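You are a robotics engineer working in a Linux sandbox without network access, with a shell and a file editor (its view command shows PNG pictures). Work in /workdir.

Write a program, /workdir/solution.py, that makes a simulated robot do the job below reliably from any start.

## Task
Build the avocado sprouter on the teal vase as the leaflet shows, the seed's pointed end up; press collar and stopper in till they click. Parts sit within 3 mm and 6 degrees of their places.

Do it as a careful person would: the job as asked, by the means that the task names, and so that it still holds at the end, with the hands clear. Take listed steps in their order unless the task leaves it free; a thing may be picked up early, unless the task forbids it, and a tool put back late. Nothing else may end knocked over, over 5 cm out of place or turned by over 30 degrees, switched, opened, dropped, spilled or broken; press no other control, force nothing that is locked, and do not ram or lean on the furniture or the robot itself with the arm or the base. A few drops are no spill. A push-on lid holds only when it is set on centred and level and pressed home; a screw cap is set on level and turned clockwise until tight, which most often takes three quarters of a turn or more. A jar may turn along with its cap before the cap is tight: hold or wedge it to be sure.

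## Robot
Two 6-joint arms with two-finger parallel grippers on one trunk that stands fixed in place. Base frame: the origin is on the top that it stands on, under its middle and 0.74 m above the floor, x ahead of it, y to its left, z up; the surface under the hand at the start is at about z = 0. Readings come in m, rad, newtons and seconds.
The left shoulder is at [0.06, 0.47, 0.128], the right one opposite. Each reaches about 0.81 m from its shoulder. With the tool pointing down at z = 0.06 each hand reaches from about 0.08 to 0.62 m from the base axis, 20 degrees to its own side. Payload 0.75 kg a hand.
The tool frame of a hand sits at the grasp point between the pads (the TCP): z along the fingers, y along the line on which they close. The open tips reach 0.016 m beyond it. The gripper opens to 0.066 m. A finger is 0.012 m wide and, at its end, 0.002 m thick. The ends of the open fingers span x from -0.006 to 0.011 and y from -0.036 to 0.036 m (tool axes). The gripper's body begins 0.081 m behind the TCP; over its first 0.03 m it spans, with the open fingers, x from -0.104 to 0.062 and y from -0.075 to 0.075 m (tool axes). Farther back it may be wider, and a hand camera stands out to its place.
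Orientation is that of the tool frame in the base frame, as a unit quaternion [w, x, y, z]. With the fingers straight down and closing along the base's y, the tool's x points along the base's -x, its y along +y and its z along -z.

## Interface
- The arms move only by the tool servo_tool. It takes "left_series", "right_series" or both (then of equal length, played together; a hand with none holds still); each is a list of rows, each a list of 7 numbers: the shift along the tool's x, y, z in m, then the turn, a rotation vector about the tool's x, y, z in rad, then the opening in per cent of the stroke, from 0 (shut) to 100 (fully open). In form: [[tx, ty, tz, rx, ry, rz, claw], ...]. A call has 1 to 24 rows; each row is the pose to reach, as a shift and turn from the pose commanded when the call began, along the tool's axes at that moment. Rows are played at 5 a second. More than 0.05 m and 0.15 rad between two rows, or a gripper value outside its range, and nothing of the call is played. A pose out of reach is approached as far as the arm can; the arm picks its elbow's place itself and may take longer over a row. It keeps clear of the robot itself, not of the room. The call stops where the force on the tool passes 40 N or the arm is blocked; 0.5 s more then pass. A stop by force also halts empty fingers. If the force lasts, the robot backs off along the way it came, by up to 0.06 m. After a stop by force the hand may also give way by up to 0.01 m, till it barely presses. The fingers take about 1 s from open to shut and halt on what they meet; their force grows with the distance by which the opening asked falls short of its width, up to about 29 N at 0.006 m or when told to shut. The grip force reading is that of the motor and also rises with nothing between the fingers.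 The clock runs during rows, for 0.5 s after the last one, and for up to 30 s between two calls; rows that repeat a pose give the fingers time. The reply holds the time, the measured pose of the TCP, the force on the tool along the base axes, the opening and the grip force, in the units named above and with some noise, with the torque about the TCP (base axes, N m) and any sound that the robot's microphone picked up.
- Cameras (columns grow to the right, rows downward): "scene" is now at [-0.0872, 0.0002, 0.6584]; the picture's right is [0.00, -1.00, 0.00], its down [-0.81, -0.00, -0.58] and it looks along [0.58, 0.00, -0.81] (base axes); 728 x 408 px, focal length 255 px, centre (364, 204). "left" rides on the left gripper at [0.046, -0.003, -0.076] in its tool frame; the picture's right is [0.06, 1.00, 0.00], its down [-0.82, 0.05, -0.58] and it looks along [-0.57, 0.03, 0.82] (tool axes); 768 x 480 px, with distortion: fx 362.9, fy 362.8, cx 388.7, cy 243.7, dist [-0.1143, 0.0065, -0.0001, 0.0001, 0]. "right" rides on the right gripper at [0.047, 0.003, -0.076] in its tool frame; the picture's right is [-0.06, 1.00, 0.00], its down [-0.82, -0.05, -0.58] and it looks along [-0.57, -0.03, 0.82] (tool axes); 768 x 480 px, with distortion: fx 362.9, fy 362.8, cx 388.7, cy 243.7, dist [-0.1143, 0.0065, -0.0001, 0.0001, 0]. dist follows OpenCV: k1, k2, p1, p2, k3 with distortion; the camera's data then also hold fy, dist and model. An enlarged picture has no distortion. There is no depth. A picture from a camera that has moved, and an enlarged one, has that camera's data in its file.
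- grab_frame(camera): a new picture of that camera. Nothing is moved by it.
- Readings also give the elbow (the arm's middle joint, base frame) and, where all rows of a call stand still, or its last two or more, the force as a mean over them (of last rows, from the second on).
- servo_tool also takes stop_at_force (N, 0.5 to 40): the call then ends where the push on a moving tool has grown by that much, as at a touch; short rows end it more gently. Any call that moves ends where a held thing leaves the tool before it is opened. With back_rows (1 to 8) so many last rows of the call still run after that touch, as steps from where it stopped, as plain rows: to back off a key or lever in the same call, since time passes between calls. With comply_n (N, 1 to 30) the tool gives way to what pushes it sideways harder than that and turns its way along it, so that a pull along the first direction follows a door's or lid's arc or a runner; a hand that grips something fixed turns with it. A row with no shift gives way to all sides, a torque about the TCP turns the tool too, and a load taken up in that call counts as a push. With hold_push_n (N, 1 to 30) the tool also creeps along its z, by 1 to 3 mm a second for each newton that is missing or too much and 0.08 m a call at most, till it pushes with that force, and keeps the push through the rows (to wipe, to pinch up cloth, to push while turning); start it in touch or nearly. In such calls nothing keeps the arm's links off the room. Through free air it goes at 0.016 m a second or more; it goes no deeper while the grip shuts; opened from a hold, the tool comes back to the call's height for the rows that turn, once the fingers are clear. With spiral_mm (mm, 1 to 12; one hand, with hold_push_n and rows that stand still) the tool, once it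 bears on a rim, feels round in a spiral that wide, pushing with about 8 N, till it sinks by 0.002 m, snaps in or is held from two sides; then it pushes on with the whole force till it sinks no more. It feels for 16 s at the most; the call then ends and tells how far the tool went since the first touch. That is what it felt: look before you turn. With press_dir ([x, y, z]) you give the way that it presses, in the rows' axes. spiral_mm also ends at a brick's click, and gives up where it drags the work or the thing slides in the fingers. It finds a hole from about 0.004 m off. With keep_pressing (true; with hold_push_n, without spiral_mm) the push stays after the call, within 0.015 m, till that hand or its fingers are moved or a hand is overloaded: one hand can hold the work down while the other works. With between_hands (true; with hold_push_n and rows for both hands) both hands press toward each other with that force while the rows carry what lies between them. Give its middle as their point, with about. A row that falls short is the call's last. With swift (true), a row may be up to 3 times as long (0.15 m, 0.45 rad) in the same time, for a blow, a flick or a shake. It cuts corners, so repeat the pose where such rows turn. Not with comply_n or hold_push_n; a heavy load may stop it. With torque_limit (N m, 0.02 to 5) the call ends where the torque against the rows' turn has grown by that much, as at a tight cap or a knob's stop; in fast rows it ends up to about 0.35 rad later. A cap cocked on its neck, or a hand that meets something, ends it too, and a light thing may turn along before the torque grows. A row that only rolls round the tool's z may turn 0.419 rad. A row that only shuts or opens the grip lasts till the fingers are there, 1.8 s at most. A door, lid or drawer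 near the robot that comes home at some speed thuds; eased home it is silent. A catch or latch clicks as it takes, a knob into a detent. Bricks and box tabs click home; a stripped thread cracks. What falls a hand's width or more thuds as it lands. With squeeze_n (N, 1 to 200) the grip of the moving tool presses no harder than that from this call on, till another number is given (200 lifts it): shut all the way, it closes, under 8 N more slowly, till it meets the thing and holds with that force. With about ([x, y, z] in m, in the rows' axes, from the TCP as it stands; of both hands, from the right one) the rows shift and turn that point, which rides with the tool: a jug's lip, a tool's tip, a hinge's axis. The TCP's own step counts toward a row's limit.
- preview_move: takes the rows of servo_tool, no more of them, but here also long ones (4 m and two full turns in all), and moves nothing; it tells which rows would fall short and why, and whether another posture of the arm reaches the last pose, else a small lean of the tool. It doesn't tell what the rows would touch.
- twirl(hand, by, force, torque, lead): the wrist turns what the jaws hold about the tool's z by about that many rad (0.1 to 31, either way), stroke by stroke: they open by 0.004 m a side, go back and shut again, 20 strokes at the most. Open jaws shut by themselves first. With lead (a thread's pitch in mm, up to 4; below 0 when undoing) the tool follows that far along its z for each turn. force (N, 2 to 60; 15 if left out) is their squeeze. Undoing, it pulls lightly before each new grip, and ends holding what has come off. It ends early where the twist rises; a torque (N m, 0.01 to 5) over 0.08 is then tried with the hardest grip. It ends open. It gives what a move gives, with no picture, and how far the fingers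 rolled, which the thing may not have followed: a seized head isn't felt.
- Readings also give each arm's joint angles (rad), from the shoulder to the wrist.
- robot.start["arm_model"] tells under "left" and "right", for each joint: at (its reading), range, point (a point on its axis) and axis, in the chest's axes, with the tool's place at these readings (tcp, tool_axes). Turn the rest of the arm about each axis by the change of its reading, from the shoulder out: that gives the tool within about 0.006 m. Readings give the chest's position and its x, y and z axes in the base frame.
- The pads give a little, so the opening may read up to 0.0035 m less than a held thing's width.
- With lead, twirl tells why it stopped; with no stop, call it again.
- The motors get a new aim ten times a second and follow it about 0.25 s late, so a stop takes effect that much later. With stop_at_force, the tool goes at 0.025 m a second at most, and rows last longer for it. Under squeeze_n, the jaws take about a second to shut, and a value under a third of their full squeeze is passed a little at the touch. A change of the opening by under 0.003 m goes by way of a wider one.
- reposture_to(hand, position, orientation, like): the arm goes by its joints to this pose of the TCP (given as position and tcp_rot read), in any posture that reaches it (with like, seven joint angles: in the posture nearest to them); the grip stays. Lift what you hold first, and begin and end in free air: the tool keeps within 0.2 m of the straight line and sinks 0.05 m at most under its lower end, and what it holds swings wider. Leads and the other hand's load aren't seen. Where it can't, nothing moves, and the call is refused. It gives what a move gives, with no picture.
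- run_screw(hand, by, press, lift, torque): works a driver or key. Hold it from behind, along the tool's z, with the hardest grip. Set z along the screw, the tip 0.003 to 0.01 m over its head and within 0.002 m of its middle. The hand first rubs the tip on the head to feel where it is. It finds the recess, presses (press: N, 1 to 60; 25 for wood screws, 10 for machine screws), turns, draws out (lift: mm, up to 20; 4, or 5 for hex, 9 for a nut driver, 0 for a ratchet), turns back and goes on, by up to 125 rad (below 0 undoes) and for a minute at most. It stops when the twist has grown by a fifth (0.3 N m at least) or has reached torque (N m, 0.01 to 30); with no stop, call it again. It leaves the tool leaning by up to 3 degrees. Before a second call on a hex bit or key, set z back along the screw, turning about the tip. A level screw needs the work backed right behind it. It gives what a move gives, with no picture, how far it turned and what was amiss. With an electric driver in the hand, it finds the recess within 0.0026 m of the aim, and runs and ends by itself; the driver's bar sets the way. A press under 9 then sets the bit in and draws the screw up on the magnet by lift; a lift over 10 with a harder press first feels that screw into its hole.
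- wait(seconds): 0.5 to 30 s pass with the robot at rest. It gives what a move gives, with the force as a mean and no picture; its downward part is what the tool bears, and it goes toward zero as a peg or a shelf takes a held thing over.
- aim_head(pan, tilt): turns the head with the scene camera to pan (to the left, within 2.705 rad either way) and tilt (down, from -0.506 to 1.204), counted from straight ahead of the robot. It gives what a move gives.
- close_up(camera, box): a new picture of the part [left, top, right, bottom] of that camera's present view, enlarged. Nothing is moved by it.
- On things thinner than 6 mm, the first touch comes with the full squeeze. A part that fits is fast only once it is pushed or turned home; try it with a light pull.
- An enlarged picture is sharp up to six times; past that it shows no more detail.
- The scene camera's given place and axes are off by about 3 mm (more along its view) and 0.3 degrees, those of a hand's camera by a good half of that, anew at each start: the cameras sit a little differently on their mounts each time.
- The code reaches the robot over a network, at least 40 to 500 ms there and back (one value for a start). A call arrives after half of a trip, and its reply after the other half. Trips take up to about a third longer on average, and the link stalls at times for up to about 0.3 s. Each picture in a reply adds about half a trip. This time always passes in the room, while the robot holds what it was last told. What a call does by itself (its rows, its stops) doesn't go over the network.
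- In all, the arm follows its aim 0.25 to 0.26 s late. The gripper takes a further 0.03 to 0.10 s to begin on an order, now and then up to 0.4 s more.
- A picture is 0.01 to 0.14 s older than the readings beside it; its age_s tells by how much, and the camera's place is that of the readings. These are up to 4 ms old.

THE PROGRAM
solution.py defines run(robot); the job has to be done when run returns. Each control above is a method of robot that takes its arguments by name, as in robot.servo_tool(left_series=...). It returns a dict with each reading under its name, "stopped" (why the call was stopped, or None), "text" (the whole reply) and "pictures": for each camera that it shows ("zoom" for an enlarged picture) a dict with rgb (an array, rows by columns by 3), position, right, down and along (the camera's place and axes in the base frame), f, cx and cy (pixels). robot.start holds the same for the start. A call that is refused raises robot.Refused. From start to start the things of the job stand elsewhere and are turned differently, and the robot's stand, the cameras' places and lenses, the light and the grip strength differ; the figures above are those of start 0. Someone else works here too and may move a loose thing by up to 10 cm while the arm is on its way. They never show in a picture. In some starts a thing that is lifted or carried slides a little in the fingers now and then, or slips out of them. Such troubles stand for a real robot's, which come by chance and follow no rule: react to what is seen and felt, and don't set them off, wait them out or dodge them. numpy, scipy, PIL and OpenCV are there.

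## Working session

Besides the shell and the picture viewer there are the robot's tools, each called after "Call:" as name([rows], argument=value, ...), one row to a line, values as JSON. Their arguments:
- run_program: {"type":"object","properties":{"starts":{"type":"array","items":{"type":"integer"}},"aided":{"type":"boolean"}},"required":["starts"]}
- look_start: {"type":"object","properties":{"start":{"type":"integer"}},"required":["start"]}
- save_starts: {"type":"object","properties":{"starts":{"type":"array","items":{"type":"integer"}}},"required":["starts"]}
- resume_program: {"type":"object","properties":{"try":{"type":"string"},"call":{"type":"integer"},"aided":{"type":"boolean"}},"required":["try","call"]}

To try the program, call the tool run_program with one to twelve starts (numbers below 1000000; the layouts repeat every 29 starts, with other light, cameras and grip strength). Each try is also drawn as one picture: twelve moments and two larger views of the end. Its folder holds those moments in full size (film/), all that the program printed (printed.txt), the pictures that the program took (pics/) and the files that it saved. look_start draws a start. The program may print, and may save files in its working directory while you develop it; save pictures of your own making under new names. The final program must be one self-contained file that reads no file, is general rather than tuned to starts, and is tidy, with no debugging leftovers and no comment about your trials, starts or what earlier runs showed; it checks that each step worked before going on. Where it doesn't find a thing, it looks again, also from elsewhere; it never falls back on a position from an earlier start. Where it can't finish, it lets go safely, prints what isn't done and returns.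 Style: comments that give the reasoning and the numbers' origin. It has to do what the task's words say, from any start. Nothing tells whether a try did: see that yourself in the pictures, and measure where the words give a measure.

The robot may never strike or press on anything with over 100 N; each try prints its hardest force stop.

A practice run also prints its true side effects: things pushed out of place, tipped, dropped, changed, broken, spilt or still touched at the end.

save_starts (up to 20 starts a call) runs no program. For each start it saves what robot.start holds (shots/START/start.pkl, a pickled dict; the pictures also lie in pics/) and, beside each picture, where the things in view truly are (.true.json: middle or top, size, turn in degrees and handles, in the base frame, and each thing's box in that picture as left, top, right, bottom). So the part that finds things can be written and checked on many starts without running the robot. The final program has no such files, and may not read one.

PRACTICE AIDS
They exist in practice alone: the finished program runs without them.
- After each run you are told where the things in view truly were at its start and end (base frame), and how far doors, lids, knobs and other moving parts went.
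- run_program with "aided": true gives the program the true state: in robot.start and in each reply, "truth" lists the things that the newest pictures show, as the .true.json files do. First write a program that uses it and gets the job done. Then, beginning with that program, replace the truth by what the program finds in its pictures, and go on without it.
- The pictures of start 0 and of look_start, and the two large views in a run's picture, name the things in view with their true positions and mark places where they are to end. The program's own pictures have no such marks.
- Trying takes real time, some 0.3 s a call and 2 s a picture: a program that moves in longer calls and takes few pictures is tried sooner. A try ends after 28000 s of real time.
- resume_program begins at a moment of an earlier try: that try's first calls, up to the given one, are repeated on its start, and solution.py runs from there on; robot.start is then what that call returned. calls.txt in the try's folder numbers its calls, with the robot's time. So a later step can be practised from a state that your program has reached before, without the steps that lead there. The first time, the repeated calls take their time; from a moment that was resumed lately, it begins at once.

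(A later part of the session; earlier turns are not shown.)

```bash
cd /workdir; ls; wc -l src/*.py; cat fin.sh; cat mk.sh; ls runs 2>/dev/null | tail -5
```

```text
__pycache__
after.py
audit.py
before.py
dev
fin.sh
lay.py
mk.sh
mont.py
pics
raise_t.py
runs
shots
solution.py
src
start0
starts.py
wall_t.py
   174 src/10_geometry.py
   133 src/20_shapes.py
    72 src/22_sections.py
   168 src/30_fit.py
   352 src/40_arm.py
   247 src/50_calib.py
   269 src/60_room.py
   130 src/70_survey.py
   249 src/80_scout.py
   148 src/85_plan.py
   404 src/90_job.py
  2346 total
#!/bin/sh
cd /workdir; cat src/*.py | grep -v '# DEBUG$' > solution.py; python3 -m py_compile solution.py
#!/bin/sh
cd /workdir; cat src/*.py dev/tail.py "$@" > solution.py; python3 -m py_compile solution.py
079_start317
079_start318
079_start319
079_start320
079_start321
```

```bash
cd /workdir; cat src/90_job.py
```

```text
# ------------------------------------------------------------------ the job

# Newtons beyond the arm's friction: a touch, and a press that is twice what a catch needs.
TOUCH, PRESS = 4, 16
# The fits have 0.6 to 0.8 mm of play, which the arm hits only by luck, so a part is stirred
# as it meets the rim. For each peck: how far it is aimed towards the shoulder, since the arm
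# yields outwards as it pushes down, and the radius of the stir.
PECKS = np.array([(0.6, 1.1), (1.2, 1.5), (0.2, 1.9)]) * MM
CENTRED = np.array([0.6, 0.6, 1.2]) * MM
# The openings that put both fingertips on a part's top; on the collar they clear the cradle.
SPANS = {COLLAR: 50.5 * MM, DOME: 17.5 * MM, STOPPER: 0.0}
ATTEMPTS = 12  # moves for any one part; righting and handing it over can take four


class Job:
    def __init__(self, robot):
        self.link = Link(robot)
        self.scout = Scout(self.link)
        self.room, self.arms = self.scout.room, self.scout.arms
        self.poise = None  # the arm that has last worked on the vase, and its tool's axes
        self.trying = None  # the hand pose of the step under way

    def carrier(self):
        return next((arm for arm in self.arms if arm.load), None)

    def clicks_due(self):
        return sum(shape in CLICKING for shape in self.room.built)

    def unlatched(self):
        """Whether a part that is in its seat still has to click."""
        return self.link.clicks < self.clicks_due()

    def clicked(self):
        """Whether the catch of the part that is being mounted has already taken."""
        return self.link.clicks > self.clicks_due()

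    # ---- measuring with the hand's camera

    def sight_load(self, arm, view):
        """Measure how the held part now sits in the fingers."""
        p, R = arm.pose
        if arm.load.shape is SEED:
            # The pads, left and right in the picture, flatten its 34 mm by 1.4 mm.
            view = view.narrowed(p + R @ PAD, 0.958)
        # It can slide along the pads and swing about the line between them.
        guess = arm.load.carried(p, R)
        slack = R * [MM, 0.5 * MM, 0.7 * MM], R * [DEG, 1.5 * DEG, DEG]
        swings = np.outer(np.arange(-30, 31, 10) * DEG, R[:, 1])
        body = refit(guess, [view], *slack, swings, plane=R.T[::2])
        # A busy background can mislead that search, so slides straight down are tried singly.
        for drop in np.arange(3 * MM, max(16 * MM, slippage(guess.shape)), 2 * MM):
            if body.score < guess.score - 0.1:
                sunk = Body(guess.shape, guess.p - drop * UP, guess.axis)
                body = max(body, fit(sunk, [view], *slack), key=score_of)
        show(view, [body], "load")  # DEBUG
        log("  load", np.round((body.within(p, R).middle - arm.load.middle) / MM, 1), np.round(np.cross(arm.load.axis, body.within(p, R).axis) / DEG, 1), round(body.score, 2), arm.width, truth(body))  # DEBUG
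        if not arm.holding:
            raise Setback(f"the {body.shape.name} slipped out of the fingers")
        if body.score > 0.7 * FOUND:
            arm.load = body.within(p, R)

    def look_past_load(self, arm, target):
        """A picture of the held part and of where it goes, with the part measured and masked."""
        view = arm.look_at(arm.load.carried(*arm.pose), Body(COLLAR, target.p))
        self.sight_load(arm, view)
        if not target.shape.glass:
            view.open[grown(view.covered(arm.load.carried(*arm.pose).surface()), 2)] = 0
        return view

    def sight_pile(self, member, views):
        """Find the pile, and then within its play this member of it."""
        room = self.room
        pile = refit(room.pile(), views, np.array([2, 2, 1]) * MM, 0.15 * DEG, [0 * UP],
                     room.perched())
        show(views[-1], [pile], "seat")  # DEBUG
        if pile.score < FOUND:
            raise Setback("the vase is no longer where it was")
        room.enter(pile)
        found = fit(room.bodies[member], views, np.array([0.6, 0.6, 0.2]) * MM, 0.15 * DEG, MM,
                    room.near(member, pile.p))
        log("  seat", member.name, np.round(pile.p / MM, 1), round(pile.score, 2), np.round((found.p - room.bodies[member].p) / MM, 1), round(found.score, 2), truth(found))  # DEBUG
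        room.enter(found)

    def sight_seat(self, shape, views):
        self.sight_pile(SEATS[shape][0], views)
        return self.room.seat(shape)

    def seed_fallen(self, view):
        """Nothing holds the seed, so it is checked through the glass as the dome goes on."""
        seed = self.scout.at_seat(SEED, view)
        log("  seed check", np.round((seed.middle - self.room.seat(SEED).middle) / MM, 1), np.round(seed.axis[:2] / DEG, 1), round(seed.score, 2))  # DEBUG
        return seed.score < 0.7 * FOUND or not seated(seed, self.room.seat(SEED), 1.0)

    def inspect(self, arm, R):
        """Look at the next part on the vase, and count it as built if it is in its seat.
        A dome over a fallen seed is lifted off again."""
        room, self.poise = self.room, (arm, R)
        shape = PARTS[len(room.built)]
        seat = room.seat(shape)
        view = arm.look_at(seat, Body(COLLAR, seat.at(-0.01)), *room.perched())
        seat, body = self.sight_seat(shape, [view]), self.scout.on_pile(shape, view)
        show(view, [body], "set")  # DEBUG
        log("  set", np.round((body.middle - seat.middle) / MM, 1), np.round(body.axis[:2] / DEG, 1), round(body.score, 2), truth(body))  # DEBUG
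        if body.score < FOUND:
            raise Setback(f"the {shape.name} is not on the vase")
        room.enter(body)
        if shape is DOME and self.seed_fallen(view):
            self.seize(arm, body, R)
            return False
        if shape in CLICKING:
            # Until it is pressed, a part rests on its catch, 1.2 mm high.
            home = self.clicked() or seated(body, Body(shape, seat.at(1.2 * MM)))
        else:
            home = seated(body, seat)
        if home:
            room.enter(Body(shape, np.r_[body.middle[:2], seat.p[2]]))
            room.built.append(shape)
        else:  # DEBUG
            note("  NOT SEATED", shape.name)  # DEBUG
        return home

    # ---- taking and setting parts

    def pick(self, arm, body, R, wary):
        """Take a loose part, unless a close look shows that it needs another grip or none."""
        shape, scout, room = body.shape, self.scout, self.room
        arm.opening, self.trying = STROKE, (grip_place(body, R), R)
        scout.go(arm, arm.inverse(grip_place(body, R) - R[:, 2] * standoff(shape), R), wary)
        scout.calibration.learn(arm, arm.look())
        perched = body in room.perched()
        if not perched:
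            view = arm.look_at(body)
            room.enter(scout.recognise(body, view, 12 * MM))
            show(view, [room.bodies[shape]], "standoff")  # DEBUG
        elif self.inspect(arm, R) or arm.load:
            return
        found = room.bodies[shape]
        log("  standoff", np.round((found.middle - body.middle) / MM, 1), np.round(found.axis, 2), round(found.score, 2), truth(found))  # DEBUG
        if found.score < FOUND:
            raise Setback(f"the {shape.name} is no longer where it was")
        if angle_between(found.axis, body.axis) > 25 * DEG:
            return
        self.seize(arm, found, R)
        # A part that has slid for most of the lift is too near to falling; it is taken afresh.
        if not perched and length(arm.load.p - held(shape, arm.load.axis).p) > 12 * MM:
            note("  regrip")  # DEBUG
            self.put_back(arm)

    def seize(self, arm, body, R):
        """Grip the part below the hand, with the tool's axes near R, and lift it clear."""
        shape, room = body.shape, self.room
        # The pads close square to the part's axis, however it leans or lies.
        R = swing(R[:, 1], unit(R[:, 1] - body.axis * (body.axis @ R[:, 1]))) @ R
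        p = grip_place(body, R)
        near = p - 0.6 * R[:, 2] * standoff(shape)
        arm.opening = jaws_for(shape)
        arm.glide(near, R)
        arm.settle(arm.tip((near, R)), R, 2 * MM)
        arm.glide(p + 1.5 * MM * UP, R, 0.025)
        log("  arrive", np.round((arm.pose[0] - p) / MM, 1))  # DEBUG
        arm.settle(arm.tip((p, R)), R, 0.8 * MM)
        arm.grip(0.0)
        log("  width", arm.width)  # DEBUG
        if not -6 * MM < arm.width - 2 * shape.radius < 2 * MM:
            arm.grip(jaws_for(shape))
            raise Setback(f"the fingers did not close on the {shape.name}")
        arm.load = room.bodies.pop(shape).within(*arm.pose)
        arm.load.p[1] -= arm.load.middle[1]  # closing centres it
        arm.glide(arm.pose[0] + (lift_over(room, body) + 20 * MM) * UP, R)
        self.sight_load(arm, arm.look_at(arm.load.carried(*arm.pose)))

    @staticmethod
    def aim_for(arm, target, R):
        """The hand's pose, near the axes R, that brings the held part to the target."""
        if angle_between(R @ arm.load.axis, target.axis) > 10 * DEG:
            raise Slid(f"the {target.shape.name} has swung in the fingers")
        R = swing(R @ arm.load.axis, target.axis) @ R
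        return target.p - R @ arm.load.p, R

    def lower(self, arm, goal, R, stir=0.0, push=TOUCH, clicks=1):
        """Bring the tip down to goal in short steps that keep it centred, or until it meets
        that push or so many more catches click. Gives the height that is left."""
        clicks += self.link.clicks
        friction, lead, height = arm.force[2], arm.aim - arm.read, np.inf
        for _ in range(20):
            miss = goal - arm.tip()
            if height + miss[2] > MM:  # still sinking freely
                friction, lead = min(arm.force[2], friction + 2), arm.aim - arm.read
            height = -miss[2]
            log("   lower", np.round(-miss / MM, 1), "tilt", round(arm.tilt(arm.joints, R) / DEG, 1), "push", round(arm.force[2] - max(friction, 2), 1), self.link.clicks)  # DEBUG
            met = arm.force[2] > max(friction, 2) + push
            if height < 0.7 * MM or met or self.link.clicks >= clicks:
                break
            arm.nudge(np.r_[0.5 * miss[:2], -np.clip(height, 1.2 * MM, 3 * MM)], R, stir)
        # Left pressing, the hand would jump down as the fingers open.
        if arm.force[2] > friction + 1.5:
            arm.play([arm.read + lead] * 2)
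        return height

    def let_go(self, arm, R):
        shape = arm.load.shape
        self.room.enter(arm.load.carried(*arm.pose))
        arm.load = None
        arm.grip(jaws_for(shape))
        arm.glide(arm.pose[0] - R[:, 2] * standoff(shape), R, 0.03)

    def put_back(self, arm):
        """Set the held part straight down, if it is just over the table."""
        R = arm.pose[1]
        drop = arm.load.carried(*arm.pose).surface()[:, 2].min() - self.room.floor(arm.tip())
        if drop < 50 * MM:
            self.lower(arm, arm.tip() - drop * UP, R)
            self.let_go(arm, R)

    def set_down(self, arm, target, wary):
        """Put the held part on the table."""
        R = best_setting(self.room, arm, arm.load, target)[1]
        p, R = self.trying = self.aim_for(arm, target, R)
        self.scout.go(arm, arm.inverse(p + UP * (20 * MM + slippage(target.shape)), R), wary)
        self.look_past_load(arm, target)
        p, R = self.aim_for(arm, target, R)
        arm.glide(p + 5 * MM * UP, R, 0.025)
        self.lower(arm, target.p, R)
        self.let_go(arm, R)

    def peck(self, arm, seat, R, inward, stir):
        """One try at bringing the held part into its seat. Tells whether it is in."""
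        log("  peck", seat.shape.name, inward, stir)  # DEBUG
        bias = -inward * heading(arm.joints[0])
        if seat.shape is SEED:  # its bowl is wide and does not centre it
            self.lower(arm, seat.at(4 * MM), R)
            before = arm.tip() - seat.p  # DEBUG
            seat = self.sight_seat(SEED, [self.look_past_load(arm, seat)])
            log("  resight", np.round(before / MM, 1), np.round((arm.tip() - seat.p) / MM, 1))  # DEBUG
            arm.settle(seat.at(2 * MM) + bias, R, CENTRED)
            left = self.lower(arm, seat.p, R)
            return left < 1.5 * MM and length((arm.tip() - seat.p)[:2]) < 1.2 * MM
        mouth = seat.at(plug_depth(seat.shape)) + bias
        arm.settle(mouth + 2 * MM * UP, R, CENTRED)
        # A part that has only met the chamfer stops within 2 mm of the rim.
        left = self.lower(arm, mouth - 4.2 * MM * UP, R, stir)
        if left > 1.2 * MM or self.clicked():
            return self.clicked()
        # Pressed through the grip, a catch is levered open again, so the part stops short of it.
        self.lower(arm, np.r_[arm.tip()[:2], seat.p[2] + 1.5 * MM * (seat.shape in CLICKING)], R)
        return self.clicked() or (arm.tip() - seat.p)[2] < 3.5 * MM

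    def mount(self, arm, seat):
        """Put the held part in its seat, and see whether it has stayed there."""
        shape, room = seat.shape, self.room
        p, R = self.trying = self.aim_for(arm, seat, best_setting(room, arm, arm.load, seat)[1])
        rise, depth = lift_over(room, seat), plug_depth(shape)
        # The hand first stands where the camera has the whole rim in view beside the part.
        hover = p + UP * (rise + 15 * MM + slippage(shape))
        aside = np.clip((seat.at(depth) - hover) @ R[:, 0] - 0.022, -0.035, 0.035)
        postures = arm.inverse(hover + np.outer([aside, aside / 2, 0], R[:, 0] * [1, 1, 0]), R)
        self.scout.go(arm, [*postures[room.admits(arm, postures, 8 * MM)], postures[-1]][0])
        overview = self.look_past_load(arm, seat)
        seat = self.sight_seat(shape, [overview])
        p, R = self.aim_for(arm, seat, R)
        arm.glide(p + UP * (rise + 10 * MM), R)
        arm.settle(seat.at(rise + 10 * MM), R, 2.5 * MM)
        # From this posture the elbow and wrist alone bring the part home, upright.
        entry = arm.flexed(arm.inverse(p, R), UP * (depth + 5 * MM))
        if arm.tilt(entry, R) > MOST_TILT:
            entry = arm.inverse(p + UP * (depth + 5 * MM), R)
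        arm.glide(*arm.forward(entry), 0.025)
        for inward, stir in PECKS:
            arm.settle(seat.at(depth + 5 * MM), R, 3 * MM)
            view = self.look_past_load(arm, seat)
            seat = self.sight_seat(shape, [overview, view])
            if fallen := shape is DOME and self.seed_fallen(view):
                break
            R = self.aim_for(arm, seat, R)[1]
            self.args = arm, seat, R, depth  # DEBUG
            snapshot(self)  # DEBUG
            if self.peck(arm, seat, R, inward, stir):
                self.let_go(arm, R)
                self.inspect(arm, R)
                return
            note("  peck failed", shape.name, np.round((arm.tip() - seat.p) / MM, 1))  # DEBUG
        arm.glide(arm.pose[0] + UP * (rise + 10 * MM), R, 0.025)
        if fallen:
            room.built.pop()
            raise Setback("the seed has fallen over")
        room.shunned.append(self.trying)

    def press(self):
        """Press on the pile with the fingertips until its catches have clicked."""
        room, (arm, R) = self.room, self.poise
        shape = [shape for shape in room.built if shape in SPANS][-1]
        tip = min(FINGER[:2] @ R.T, key=lambda corner: corner[2])
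        summit = room.where(room.built[-1]).at(room.built[-1].height)
        self.scout.go(arm, arm.inverse(summit + 18 * MM * UP - tip, R))
        self.sight_pile(shape, [arm.look_at(room.bodies[shape], Body(COLLAR, summit - 0.03 * UP))])
        p = room.bodies[shape].at(shape.height) - tip
        arm.grip(SPANS[shape])
        arm.glide(p + 8 * MM * UP, R, 0.025)
        top = arm.tip((p, R))
        arm.settle(top + 5 * MM * UP, R, 1.5 * CENTRED)
        self.lower(arm, top - 4 * MM * UP, R, 0.0, PRESS, self.clicks_due() - self.link.clicks)
        arm.glide(summit + 25 * MM * UP - tip, R, 0.025)

    # ---- the order of work

    def advance(self, wary):
        """One move of the next part towards its seat."""
        room, shape, arm = self.room, PARTS[len(self.room.built)], self.carrier()
        if arm is None:
            self.stand_clear()
            if wary:
                self.scout.confirm()
            body = room.where(shape)
            room.doubted.append(body)  # if it is found here again, this move has failed
            move = plan_move(room, holds_on(room, body), room.seat(shape))
            arm = move.arm
            note(shape.name, arm.side, round(move.cost, 2), "pitch", round(np.arcsin(move.R[2, 0]) / -DEG), np.round(move.target.p, 3))  # DEBUG
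            self.pick(arm, body, move.R, wary)
        if arm.load:
            self.deliver(arm, room.seat(shape) if arm.load.shape is shape else None, wary)

    def deliver(self, arm, seat=None, wary=False):
        """Bring the held part to the seat, or to the table if there is none or the hold is bad."""
        target = plan_move(self.room, [Move(0, arm, None, arm.load, None)], seat).target
        if target is seat:
            self.mount(arm, seat)
        else:
            self.set_down(arm, target, wary)

    def stand_clear(self):
        for arm in self.arms:
            self.scout.park(arm)

    def regroup(self):
        """After a setback: both arms out of the way, and a fresh look at everything."""
        if arm := self.carrier():
            arm.grip(0.0)
            if not arm.holding:
                arm.load = None
        self.stand_clear()
        self.scout.survey()
        self.scout.look_round()

    def complete(self):
        """The last look, with the hands clear."""
        self.stand_clear()
        view = self.scout.zoom_on(self.room.pile())
        self.sight_pile(VASE, [view])
        self.scout.take_stock(view)
        for shape in self.room.built:  # DEBUG
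            body = self.scout.at_seat(shape, view)  # DEBUG
            log("final", shape.name, np.round((body.middle - self.room.seat(shape).middle) / MM, 1), np.round(body.axis[:2] / DEG, 1), round(body.score, 2), truth(body))  # DEBUG
        return len(self.room.built) == len(PARTS)

    def build(self):
        """Work until all is done or one step has failed too often; gives the last setback."""
        room, attempts, upset, trouble = self.room, Counter(), False, None
        while max(attempts.values(), default=0) < ATTEMPTS:
            stage = len(room.built), self.unlatched()
            attempts[stage] += 1
            self.trying = None
            try:
                if not any(arm.calibrated for arm in self.arms):
                    self.scout.begin()
                elif upset:
                    self.regroup()
                upset = False
                snapshot(self)  # DEBUG
                if self.unlatched() and attempts[stage] <= 5 and not self.carrier():
                    note("press")  # DEBUG
                    self.press()
                elif len(room.built) < len(PARTS):
                    self.advance(wary=attempts[stage] < ATTEMPTS - 3)
                elif self.complete():
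                    return None
            except Setback as setback:
                note("Setback:", setback)  # DEBUG
                upset, trouble = not isinstance(setback, Slid), setback
                if upset and self.trying:
                    room.shunned.append(self.trying)
        return trouble

    def wind_up(self, trouble):
        """Put down whatever is still held, clear the hands away and tell what is not done."""
        for put_down in (self.deliver, self.deliver, self.put_back):
            with suppress(Setback):
                if (arm := self.carrier()) and arm.holding:
                    put_down(arm)
                self.stand_clear()
        undone = [f"the {shape.name} is not in its place" for shape in PARTS[len(self.room.built):]]
        if self.unlatched():
            undone.append("a catch has not clicked")
        if trouble:
            undone.append(f"last setback: {trouble}")
        print("Not done: " + "; ".join(undone) if undone else "The sprouter is built.")


def run(robot):
    robot = Spy(robot)  # DEBUG
    job = Job(robot)
    robot.job = job  # DEBUG
    job.wind_up(job.build())
```

```bash
cd /workdir; grep -nE "resight|seed check|final seed|  set |peck seed|seat cradle" runs/079_start321/log.txt | cut -c1-220; echo; grep -n -B2 -A40 "^.*seed right\|^.*seed left" runs/079_start321/log.txt | cut -c1-200 | head -80
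```

```text
183:  set [ 0.3 -0.   1.1] [-0.  -0.1] 0.83 | mine [150.5  87.6 115.9] 0.1
283:  set [ 0.   0.5 -0.4] [ 0.2 -0.1] 0.95 | mine [150.8  88.2 125.7] 0.3
323:  seat cradle [150.5  88.5  -0.3] 0.81 [-0.  0. -0.] 0.91 | mine [150.4  88.7 125.9] 0.0
334:  seat cradle [150.5  88.4  -0.1] 0.76 [-0.   0.1 -0. ] 0.87 | mine [150.4  88.7 126. ] 0.1
335:  peck seed 0.0006 0.0011
356:  seat cradle [150.4  88.7   0.2] 0.63 [ 0.   0.1 -0. ] 0.84 | mine [150.4  89.  126.3] 0.0
357:  resight [-0.3 -0.1  4.6] [-0.1 -0.5  4.5]
371:  seat cradle [150.3  88.2  -0.1] 0.6 [ 0.1  0.6 -0.1] 0.88 | mine [150.3  88.9 126. ] 0.0
373:  set [0.3 1.  0. ] [0. 0.] 0.96 | mine [150.6  89.9 144.7] 0.0
421:  seat cradle [150.4  88.7   0.2] 0.64 [-0.   0.1 -0. ] 0.6 | mine [150.4  88.8 126.4] 0.0
432:  seat cradle [150.3  88.4  -0.3] 0.61 [-0.   0.3 -0. ] 0.57 | mine [150.3  88.8 125.9] 0.0
434:  seed check [ 0.2  1.  -0.2] [0.1 0.4] 0.93
484:  seat cradle [150.5  87.6   0.4] 0.65 [0.  0.1 0. ] 0.51 | mine [150.5  87.8 126.6] 0.0
486:  set [ 0.3  1.5 -0.4] [-0.  0.] 0.87 | mine [150.8  89.3 167. ] 0.0
488:  seed check [ 0.2  1.8 -0.5] [-0.2 -0.6] 0.76
572:  set [0.2 0.5 1.2] [-0.2 -0.2] 0.83 | mine [151.   89.3 212. ] 0.3
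607:final seed [-0.3  1.1  0.2] [ 0.7 -0.4] 0.34 | mine [150.   89.4 145.7] 0.8

289-  confirm stopper zoom_on 0.85
290-  direct 0.88
291:[156] seed right 0.88 pitch 17 [0.151 0.088 0.123]
292-  route right 0.1 0.025 1 3 1
293-     q 157 [-0.061, -0.454, 0.0, 1.566, 0.07, 1.749, 0.024] [0.457, 0.049, 0.0, 2.103, 0.035, 0.686, -0.084] [0.1239, -0.4359, 0.4269]
294-     q 159 [-0.061, -0.454, 0.0, 1.566, 0.07, 1.751, 0.024] [0.457, 0.049, 0.0, 2.103, 0.035, 0.686, -0.084] [0.1239, -0.4359, 0.4269]
295-  confirm vase zoom_on 0.79
296-  confirm seed look_at 0.93
297-  confirm dome zoom_on 0.7
298-  confirm stopper zoom_on 0.86
299-     q 161 [-0.061, -0.456, 0.0, 1.564, 0.07, 1.751, 0.024] [0.461, 0.04, 0.0, 2.112, 0.037, 0.67, -0.091] [0.1257, -0.4382, 0.4236]
300-     q 162 [-0.061, -0.456, 0.0, 1.564, 0.07, 1.751, 0.024] [0.461, 0.04, 0.0, 2.112, 0.037, 0.668, -0.091] [0.1257, -0.4382, 0.4236]
301-learn right 0.94 29 moved [-0.  -0.2  0.1] [ 0.02 -0.01 -0.01] rms 0.23 0.37
302-     q 164 [-0.061, -0.456, 0.0, 1.564, 0.07, 1.751, 0.024] [0.461, 0.038, 0.0, 2.112, 0.037, 0.668, -0.091] [0.1257, -0.4382, 0.4236]
303-    seed [0.98, 0.56, 0.58, 0.84, 0.83, 0.99]
304-  standoff [ 0.8 -0.2 -0.2] [0.   0.01 1.  ] 0.99 | mine [ 417.3 -292.3   21.9] 0.7
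305-     q 166 [-0.061, -0.456, 0.0, 1.562, 0.07, 1.751, 0.024] [0.461, 0.089, 0.0, 2.105, 0.038, 0.628, -0.091] [0.1369, -0.4339, 0.4201]
306-     q 167 [-0.061, -0.456, 0.0, 1.562, 0.07, 1.751, 0.024] [0.464, 0.152, 0.0, 2.103, 0.033, 0.557, -0.082] [0.1523, -0.4229, 0.4176]
307-  arrive [1.4 0.9 2.9]
308-     q 168 [-0.061, -0.457, 0.0, 1.562, 0.072, 1.751, 0.024] [0.464, 0.152, 0.0, 2.115, 0.033, 0.538, -0.082] [0.1523, -0.4229, 0.4176]
309-    nudge [-1.1 -0.7 -2.2] err [-0.1  0.1 -0.6] want [  0.    0.   10.1  -0.4 -13.1] got [  0.2   0.3  12.6   0.4 -18. ] F [3.5 1.1 1. ]
310-     q 169 [-0.063, -0.457, 0.0, 1.562, 0.072, 1.752, 0.024] [0.464, 0.152, 0.0, 2.117, 0.033, 0.536, -0.082] [0.1523, -0.4229, 0.4176]
311-  width 0.031
312-     q 170 [-0.063, -0.457, 0.0, 1.562, 0.072, 1.752, 0.024] [0.464, 0.117, 0.0, 2.084, 0.031, 0.62, -0.087] [0.146, -0.4267, 0.4187]
313-     q 171 [-0.063, -0.457, 0.0, 1.562, 0.072, 1.752, 0.024] [0.464, 0.117, 0.0, 2.084, 0.031, 0.62, -0.087] [0.146, -0.4267, 0.4187]
314-      refit 0.94 0.71
315-  load [ 0.1  0.3 -0.2] [-0.1  0.5  0. ] 0.94 0.031 | mine [ 416.2 -291.5   41.1] 1.9
316-  direct 0.61
317-  route right 0.1 0.025 3 3 3
318-     q 173 [-0.063, -0.457, 0.0, 1.56, 0.072, 1.752, 0.024] [1.436, 0.56, 0.0, 0.949, -0.052, 1.29, 0.124] [0.0889, -0.2587, 0.3525]
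319-     q 174 [-0.063, -0.457, 0.0, 1.56, 0.072, 1.752, 0.024] [1.436, 0.562, 0.0, 0.949, -0.052, 1.29, 0.124] [0.0889, -0.2587, 0.3525]
320-      refit 0.87 0.97
321-  load [0.4 0.1 1.8] [-0.1  2.   0. ] 0.97 0.0308 | mine [153.5  95.3 164.9] 2.9
322-      refit 0.81 0.82
323-  seat cradle [150.5  88.5  -0.3] 0.81 [-0.  0. -0.] 0.91 | mine [150.4  88.7 125.9] 0.0
324-     q 176 [-0.063, -0.457, 0.0, 1.56, 0.072, 1.752, 0.024] [1.436, 0.503, 0.0, 1.065, -0.044, 1.203, 0.134] [0.0845, -0.2751, 0.3627]
325-     q 177 [-0.063, -0.457, 0.0, 1.56, 0.072, 1.752, 0.024] [1.436, 0.503, 0.0, 1.065, -0.042, 1.203, 0.134] [0.0845, -0.2751, 0.3627]
326-    nudge [-0.1 -0.3  4. ] err [-0.1  0.  -3.8] want [  0.    0.  -13.7   0.2  14.9] got [-0.2 -0.9  0.6  1.   0.7] F [ 0.1  3.3 -3.5]
327-     q 178 [-0.063, -0.459, 0.0, 1.56, 0.072, 1.752, 0.024] [1.436, 0.501, 0.0, 1.054, -0.042, 1.216, 0.134] [0.0845, -0.2751, 0.3627]
328-    nudge [ 0.  -0.1  3.9] err [ 0.1 -0.8 -0.8] want [  0.    0.  -13.   -0.1  13.1] got [-0.4 -0.7 -9.7 -0.1 13.4] F [-0.2 -1.1 -3.7]
329-     q 179 [-0.063, -0.459, 0.0, 1.56, 0.072, 1.752, 0.024] [1.431, 0.48, 0.0, 1.101, -0.035, 1.168, 0.131] [0.0853, -0.2795, 0.3665]
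330-     q 180 [-0.063, -0.459, 0.0, 1.56, 0.072, 1.752, 0.024] [1.431, 0.48, 0.0, 1.103, -0.035, 1.168, 0.131] [0.087, -0.2824, 0.3668]
331-      refit 0.97 0.97
```

```bash
cd /workdir; cat runs/079_start312/printed.txt | cut -c1-200 | head -70
```

```text
[65] collar right 0.88 pitch 17 [0.295 0.066 0.104]
[98]    heard snap stopped None
[105] cradle left 0.73 pitch 17 [0.297 0.066 0.117]
[146] seed right 1.03 pitch 18 [0.298 0.067 0.123]
[196] dome right 1.61 pitch 25 [0.297 0.067 0.125]
[216]    heard None stopped stopped in row 9 (right hand): the held thing left the tool; the commanded pose is now the measured one
[216] Setback: the right arm was stopped: stopped in row 9 (right hand): the held thing left the tool; the commanded pose is now the measured one
[228] dome right 3.26 pitch -42 [0.14 0.   0.  ]
[248] Setback: the dome slipped out of the fingers
[250]    heard None stopped stopped in row 5 (right hand): the held thing left the tool; the commanded pose is now the measured one
[250] Setback: the right arm was stopped: stopped in row 5 (right hand): the held thing left the tool; the commanded pose is now the measured one
[265] dome right 4.2 pitch -30 [ 0.14 -0.08  0.  ]
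[299] dome left 0.41 pitch 18 [0.294 0.065 0.126]
[321]    heard thud stopped stopped in row 12 (left hand): the held thing left the tool; the commanded pose is now the measured one
[321] Setback: the left arm was stopped: stopped in row 12 (left hand): the held thing left the tool; the commanded pose is now the measured one
[322]    heard crash stopped None
[384] Setback: the dome was not found
[444] Setback: the dome was not found
[483]   tumbled dome 0.4 0.6 [ 0.8   0.36 -0.48] | mine [12.1 -9.1 53. ] 118.5
[505] Setback: the dome is no longer where it was
[544]   tumbled dome 0.37 0.63 [ 0.83  0.32 -0.46] | mine [  4.9 -27.5  28.1] 117.1
[564] Setback: no hold serves for the next part where it is
[625] Setback: no hold serves for the next part where it is
[682] Setback: no hold serves for the next part where it is
[743] dome left 6.89 pitch -21 [0.14 0.08 0.  ]
[749] Setback: the dome is no longer where it was
Not done: the dome is not in its place; the stopper is not in its place; last setback: the dome is no longer where it was
```

```bash
cd /workdir; cat src/40_arm.py
```

```text
# ------------------------------------------------------------------ the arms

STROKE = 66 * MM
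# Half the band (rad) in which each joint's friction holds it against its command, a little
# under what reversing the joint shows, so that making up for it never overshoots.
STICTION = np.array([1.5, 9.5, 5.0, 1.5, 2.0, 1.5]) * 1e-3
MOST_TILT = 3 * DEG  # half of what the task allows a part
# Joint ranges used: inside the stops, and off the stretched elbow and the straight wrist,
# where the robot's own solver would fall short.
JOINT_LOW = np.array([-2.6, -1.2, 0.55, -1.75, 0.25, -2.85])
JOINT_HIGH = np.array([2.6, 1.12, 2.9, 1.75, 2.08, 2.85])
# Per arm: the six joints' offsets, the shift and tilt of its foot, and the shift and turn of
# the camera on its mount. These are their usual sizes, which put a hand 2 to 6 degrees off.
ARM_DOUBT = np.repeat([DEG, 3 * DEG, 2.5 * MM, 0.35 * DEG, 1.2 * MM, 0.2 * DEG], 3)
# Corners of the +y finger's tip and root in the tool frame, with y counted from its pad;
# triangulated from the hand camera at four openings.
FINGER = np.array([[-0.8, 0, 15], [8.4, 0, 15.6], [-0.8, 1.7, 15], [8.4, 1.7, 15.6],
                   [-22.4, 4.8, -51.6], [22, 4.8, -51.6], [-22, 20, -51.6],
                   [22.5, 29.8, -51.6]]) * MM
PAD = np.array([3.8, 0, 12]) * MM  # where the pads bear, in the tool frame


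class Link:
    """The robot's calls, with a refusal as a setback and with an ear on the catches."""

    def __init__(self, robot):
        self.robot, self.start = robot, robot.start
        self.clicks = 0  # catches that have snapped in and have not popped out again

    def call(self, name, **arguments):
        try:
            reply = getattr(self.robot, name)(**arguments)
        except self.robot.Refused as refusal:
            raise Setback(f"{name} was refused: {refusal}") from refusal
        for sound in (reply.get("heard") or "").split(", "):
            self.clicks = max(0, self.clicks + {"snap": 1, "pop": -1}.get(sound, 0))
        return reply

    def picture(self, camera, box=None):
        if box is None:
            return View(self.call("grab_frame", camera=camera)["pictures"][camera])
        box = [int(value) for value in box]
        return View(self.call("close_up", camera=camera, box=box)["pictures"]["zoom"])


class Fingers:
    """The outline of both fingers in the tool frame, in a form that fit takes for a shape."""
    height = 0.0

    def __init__(self, width):
        self.corners = np.array([(FINGER + [0, width / 2, 0]) * [1, side, 1] for side in (-1, 1)])

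    def edges(self, eye):
        starts = self.corners[:, [0, 0, 3]]
        runs = (self.corners[:, [1, 4, 7]] - starts) * [[0.85], [0.4], [0.4]]
        points = starts + np.multiply.outer(np.linspace(0.15, 1, 20), runs)
        return points.reshape(-1, 3), unit(np.cross(runs, eye - points)).reshape(-1, 3)

    @staticmethod
    def hides(points, eye):
        return np.zeros(len(points), bool)


def hand_axes(yaw, pitch):
    """The tool pointing down, then leant by pitch to point along yaw, with the camera below."""
    return about_z(yaw) @ about_y(np.pi - np.asarray(pitch))


class Chain:
    """An arm's links. Joints are kept with the right arm's signs, which makes both arms alike."""

    def __init__(self, start, side):
        model = start["arm_model"][side]
        points = np.array(model["point"] + [model["tcp"]]) + start["chest position"]
        sign = np.sign(model["axis"][0][2])
        self.signs = np.array([sign, 1, 1, sign, 1, sign])
        self.shoulder, self.stand = points[1], np.eye(3)
        self.links = length(np.diff(points[[1, 3, 5, 7]], axis=0))
        upper = about_z(-sign * model["at"][0]) @ (points[3] - points[1])
        self.crook = np.arctan2(upper[0], upper[2]) - model["at"][1]

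    def frames(self, q):
        """Shoulder, elbow, wrist and TCP, the six joint axes and the tool's axes."""
        waist = self.stand @ about_z(q[..., 0])
        forearm = waist @ about_y(q[..., 1] + q[..., 2]) @ about_z(q[..., 3])
        tool = forearm @ about_y(q[..., 4]) @ about_z(q[..., 5])
        elbow = self.shoulder + (waist @ about_y(q[..., 1] + self.crook))[..., 2] * self.links[0]
        wrist = elbow + forearm[..., 2] * self.links[1]
        points = [self.shoulder + 0 * elbow, elbow, wrist, wrist + tool[..., 2] * self.links[2]]
        axes = [waist[..., 2], waist[..., 1], waist[..., 1],
                forearm[..., 2], forearm[..., 1], tool[..., 2]]
        return np.stack(points, -2), np.stack(axes, -2), tool

    def forward(self, q):
        points, _, tool = self.frames(q)
        return points[..., 3, :], tool

    def inverse(self, p, R):
        """Joints for a pose, elbow up; a pose out of reach gives the stretched elbow."""
        upper, fore, hand = self.links
        wrist, R = (p - R[..., 2] * hand - self.shoulder) @ self.stand, self.stand.T @ R
        waist = np.arctan2(wrist[..., 1], wrist[..., 0])
        cosine = np.clip((length(wrist) ** 2 - upper ** 2 - fore ** 2) / (2 * upper * fore), -1, 1)
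        bend = np.arccos(cosine)
        lean = np.arctan2(length(wrist[..., :2]), wrist[..., 2]) \
            - np.arctan2(fore * np.sin(bend), upper + fore * cosine)
        M = np.swapaxes(about_z(waist) @ about_y(lean + bend), -1, -2) @ R
        return np.stack([waist, lean - self.crook, bend + self.crook,
                         np.arctan2(M[..., 1, 2], M[..., 0, 2]),
                         np.arccos(np.clip(M[..., 2, 2], -1, 1)),
                         np.arctan2(M[..., 2, 1], -M[..., 2, 0])], -1)

    def sharpen(self, q, p, R):
        """Joint readings come rounded to 0.1 degree; the pose, read to 0.1 mm, refines them."""
        points, axes, tool = self.frames(q)
        slopes = np.c_[np.cross(axes, points[3] - points[[0, 0, 1, 2, 2, 2]]), axes]
        weight = 1 / np.repeat([0.05 * MM, 1e-3], 3)
        miss = np.r_[np.r_[p - points[3], turn_vector(R @ tool.T)] * weight, np.zeros(6)]
        rows = np.r_[(slopes * weight).T, np.eye(6) / 1e-3]
        return q + np.linalg.lstsq(rows, miss, rcond=None)[0]


class Arm(Chain):
    """One arm. Its poses and joints are the true ones; the motors' are called read."""

    def __init__(self, link, side):
        super().__init__(link.start, side)
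        self.link, self.side = link, side
        self.nominal = Chain(link.start, side)  # as the robot believes it to be
        self.errors, self.calibrated = np.zeros(len(ARM_DOUBT)), False
        self.opening = STROKE
        self.load = None  # the held part, in the tool frame
        self.note(link.start)
        self.aim = self.read.copy()  # the joints last commanded
        self.wound = np.zeros(6)  # how far each command leads its joint
        self.lens = View(link.start["pictures"][side])
        p, R = self.nominal.forward(self.read)
        self.mount = R.T @ (self.lens.p - p), R.T @ self.lens.R  # the camera in the tool frame
        self.remount = np.zeros(3)  # how far it truly sits from there

    def adopt(self, errors):
        self.errors = errors
        self.shoulder, self.stand = self.nominal.shoulder + errors[6:9], turn(errors[9:12])

    def camera(self, read, errors=None):
        """The camera's true pose at these readings; either may be a stack of several."""
        offsets, *errors = np.split(self.errors if errors is None else errors, [6, 9, 12, 15], -1)
        (p, R), shoulder = self.nominal.forward(read + offsets), self.nominal.shoulder
        p = p + apply(R, self.mount[0] + self.remount + errors[2])
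        return (shoulder + errors[0] + apply(turn(errors[1]), p - shoulder),
                turn(errors[1]) @ R @ turn(errors[3]) @ self.mount[1])

    def read_joints(self, q):
        return q - self.errors[:6]

    def leeway(self, q):
        """How far (rad) the nearest joint is from the end of its range."""
        read = self.read_joints(q)
        return np.minimum(read - JOINT_LOW, JOINT_HIGH - read).min(-1)

    @property
    def joints(self):
        return self.read + self.errors[:6]

    @property
    def pose(self):
        return self.forward(self.joints)

    @property
    def holding(self):
        """Whether the fingers are still as far apart as the load could keep them."""
        return self.width > 0.7 * self.load.shape.radius

    @property
    def claw(self):
        return float(np.clip(100 * self.opening / STROKE, 0, 100))

    def note(self, reply):
        w, *xyz = reply[self.side + "_tcp_rot"]
        q = np.array(reply[self.side + "_joint angles"])[[0, 1, 3, 4, 5, 6]] * self.signs
        self.read = self.nominal.sharpen(q, np.array(reply[self.side + "_position"]),
                                         Rotation.from_quat([*xyz, w]).as_matrix())
        self.width = reply[self.side + "_grip_width"]
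        self.force = np.array(reply[self.side + "_wrist_force"])
        self.stopped = reply["stopped"] or ("out of reach" if "short" in reply["text"] else None)

    def rows(self, aims):
        """Rows that lead from the present command through the given read joints."""
        p0, R0 = self.nominal.forward(self.aim)
        return [[*map(float, R0.T @ (p - p0)), *map(float, turn_vector(R0.T @ R)), self.claw]
                for p, R in zip(*self.nominal.forward(np.array(aims)))]

    def servo(self, rows):
        self.note(self.link.call("servo_tool", **{self.side + "_series": rows}))

    def play(self, aims):
        """Command the given read joints, one a row."""
        for first in range(0, len(aims), 24):
            batch, before = aims[first:first + 24], self.read
            self.servo(self.rows(batch))
            if self.stopped:
                # After a stop the robot takes up its command from where the arm is.
                self.aim, self.wound = self.read.copy(), np.zeros(6)
                raise Setback(f"the {self.side} arm was stopped: {self.stopped}")
            self.wound = np.clip(self.wound + (batch[-1] - self.aim) - (self.read - before),
                                 -STICTION, STICTION)
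            last = batch[-1] - (batch[-4] if len(batch) > 3 else self.aim)
            driven = (np.abs(self.read - before) > 0.004) & (np.abs(last) > 0.004)
            self.wound[driven] = (np.sign(last) * STICTION)[driven]
            self.aim = np.array(batch[-1])

    def follow(self, path, speed=0.15):
        """Run through true joints at about speed (m/s), easing in and out."""
        path = between(np.r_[[self.read], self.read_joints(np.array(path))], 0.02)
        p, R = self.nominal.forward(path)
        # A row lasts 0.2 s; the 0.11 rad keep it under the 0.15 that a row may turn.
        cost = np.max([length(np.diff(p, axis=0)) / (0.2 * speed),
                       length(turn_vector(np.swapaxes(R[:-1], 1, 2) @ R[1:])) / 0.11,
                       np.abs(np.diff(path, axis=0)).max(1) / 0.13], 0)
        run = np.r_[0, np.cumsum(cost)]
        pace = np.r_[0.4, np.ones(int(np.ceil(run[-1]))), 0.55, 0.25, 0.08, 0]
        at = np.cumsum(pace) * run[-1] / pace.sum()
        stations = np.stack([np.interp(at, run, joint) for joint in path.T], -1)
        aims, lead = [], self.wound
        for station, step in zip(stations, np.diff(stations, axis=0, prepend=[self.read])):
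            lead = np.clip(lead + step / 0.002 * STICTION, -STICTION, STICTION)
            aims.append(station + lead)
        self.play(aims)
        # In free air the command leads by the friction alone; this keeps errors from adding up.
        self.aim = self.read + self.wound

    def glide(self, p, R, speed=0.04):
        """A straight move of the TCP."""
        now_p, now_R = self.pose
        shares = np.linspace(0, 1, 3 + int(length(p - now_p) / 0.01))[1:]
        self.follow(self.inverse(now_p + np.outer(shares, p - now_p),
                                 turn(np.outer(shares, turn_vector(R @ now_R.T))) @ now_R), speed)

    def bend(self, elbow):
        """Draw a stretched arm in until its elbow has this angle (rad). It goes level and slowly,
        since the joints move fast there."""
        for _ in range(4):
            if self.read[2] < elbow:
                R = self.nominal.forward(self.aim)[1]
                step = R.T @ (2 * MM * UP - 5 * MM * heading(self.read[0]))
                self.servo([[*map(float, step * k), 0, 0, 0, self.claw]
                            for k in (1, 2, 3, 4, 5, 6, 6)])
                self.aim = self.read.copy()

    def tip(self, pose=None):
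        """The point that has to be placed exactly: the held part's foot, or else the pads."""
        p, R = pose or self.pose
        return p + R @ (PAD if self.load is None else self.load.p)

    def flexed(self, q, shift, weights=1.0, first=2):
        """True joints that shift the tip from q by the elbow and wrist (or the wrist) alone."""
        goal, q, probes = self.tip(self.forward(q)) + shift, q.copy(), np.eye(6)[first:5] * 1e-4
        for _ in range(3):
            tip = self.tip(self.forward(q))
            slopes = (self.tip(self.forward(q + probes)) - tip) / 1e-4 * weights
            q[first:5] += np.linalg.lstsq(slopes.T, (goal - tip) * weights, rcond=None)[0]
        return q

    def tilt(self, q, R):
        return length(turn_vector(self.forward(q)[1] @ R.T))

    def nudge(self, shift, R, stir=0.0):
        """One short move of the tip, in two circles of radius stir if that is given. The heavy
        joints stick and then jump by millimetres, so they rest, and the hand leans a little
        off the axes R instead."""
        now = self.joints
        goal = self.flexed(now, shift)
        if -0.006 < (goal - now)[2] * np.sign(self.wound[2]) < 0 and abs(shift[2]) < MM:
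            goal = self.flexed(now, shift, np.array([1, 1, 0.3]), 3)
        if self.tilt(goal, R) > MOST_TILT:
            goal = self.inverse(self.tip() + shift - self.tip((0, R)), R)
        miss = self.read_joints(goal) - self.read
        # Joints that are within a milliradian are left as they are wound, except for the
        # shoulder, which would give way as soon as the elbow moves.
        need = np.clip((np.abs(miss) - 0.0007) / 0.001, 0, 1)
        step = miss + need * (np.sign(miss) * STICTION - self.wound)
        step[1] -= (1 - need[1]) * self.wound[1]
        count = 10 if stir else 1 + int(np.abs(step).max() / 0.02)
        rows = np.arange(1, count + 2)
        aims = self.aim + np.outer(np.minimum(rows / count, 1), step)
        if stir:
            levers = length(self.tip() - self.frames(now)[0][2]) * np.array([np.sin(now[4]), 1])
            swell = np.minimum(np.minimum(rows, count + 1 - rows) / 2, 1)[:, None]
            aims[:, 3:5] += swell * heading(rows * 4 * np.pi / count)[:, :2] \
                * (stir / levers + STICTION[3:5])
        before = self.tip(), self.read  # DEBUG
        self.play(aims)
        log("    nudge", np.round(shift / MM, 1), "err", np.round((self.tip() - before[0] - shift) / MM, 1), "want", np.round(miss[:5] * 1e3, 1), "got", np.round((self.read - before[1])[:5] * 1e3, 1), "F", self.force)  # DEBUG

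    def settle(self, goal, R, within):
        """Nudge the tip to goal, to within so much along the base's axes."""
        for step in range(10):
            miss = goal - self.tip()
            # Every move lands some 0.6 mm off by chance, so the demand eases as they add up.
            if length(miss / within) < 1 + 0.12 * step:
                return
            if miss[2] < 0 and self.force[2] > 18:  # more than friction shows
                raise Setback(f"the {self.side} hand has come down on something")
            self.nudge((0.75 if length(miss) > 1.5 * MM else 0.55) * miss, R)

    def grip(self, opening):
        self.opening = opening
        self.play([self.aim] * 3)

    def sight_fingers(self):
        """The camera sits some 2 mm off on its mount; where the fingers show tells how."""
        view = self.link.picture(self.side, [150, 60, 620, 354])
        view.p, view.R = self.mount
        fingers, = slide([Body(Fingers(self.width), np.zeros(3))], view, 8 * MM)
        fingers = fit(fingers, [view], 3 * MM, 0, reach=1.5 * MM)
        log("fingers", self.side, np.round(fingers.p / MM, 1), fingers.score)  # DEBUG
        if fingers.score > 0.8:
            self.remount = -fingers.p
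        return fingers.score > 0.8

    def mask_fingers(self, view):
        view.p, view.R = self.mount[0] + self.remount, self.mount[1]
        shares = np.linspace(0, 1, 9)[:, None, None, None]
        for corners in Fingers(self.width).corners:
            points = corners * shares + corners[:, None] * (1 - shares)
            view.open[grown(view.covered(points), 2)] = 0
        view.p, view.R = self.camera(self.read)
        return view

    def look(self, box=None):
        """A picture of this hand's camera, or of a part of its view."""
        self.note(self.link.call("wait", seconds=0.5))  # the arm creeps on after a move
        view = self.link.picture(self.side, box)
        view.read = self.read
        return self.mask_fingers(view)

    def look_at(self, *bodies):
        """An enlarged picture of these bodies."""
        points = np.concatenate([body.surface() for body in bodies])
        pixels, size = self.lens.project(points, self.camera(self.read)), self.lens.size
        low = np.clip(pixels.min(0) - 35, 0, size - 100)
        high = np.clip(pixels.max(0) + 35, low + 100, size)
        return self.look([*low, *high])


def between(path, step):
    """The path with points put in, so that no joint moves more than step between two."""
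    pieces = [np.linspace(a, b, 2 + int(np.abs(b - a).max() / step))[1:]
              for a, b in zip(path[:-1], path[1:])]
    return np.concatenate([[path[0]], *pieces])
```

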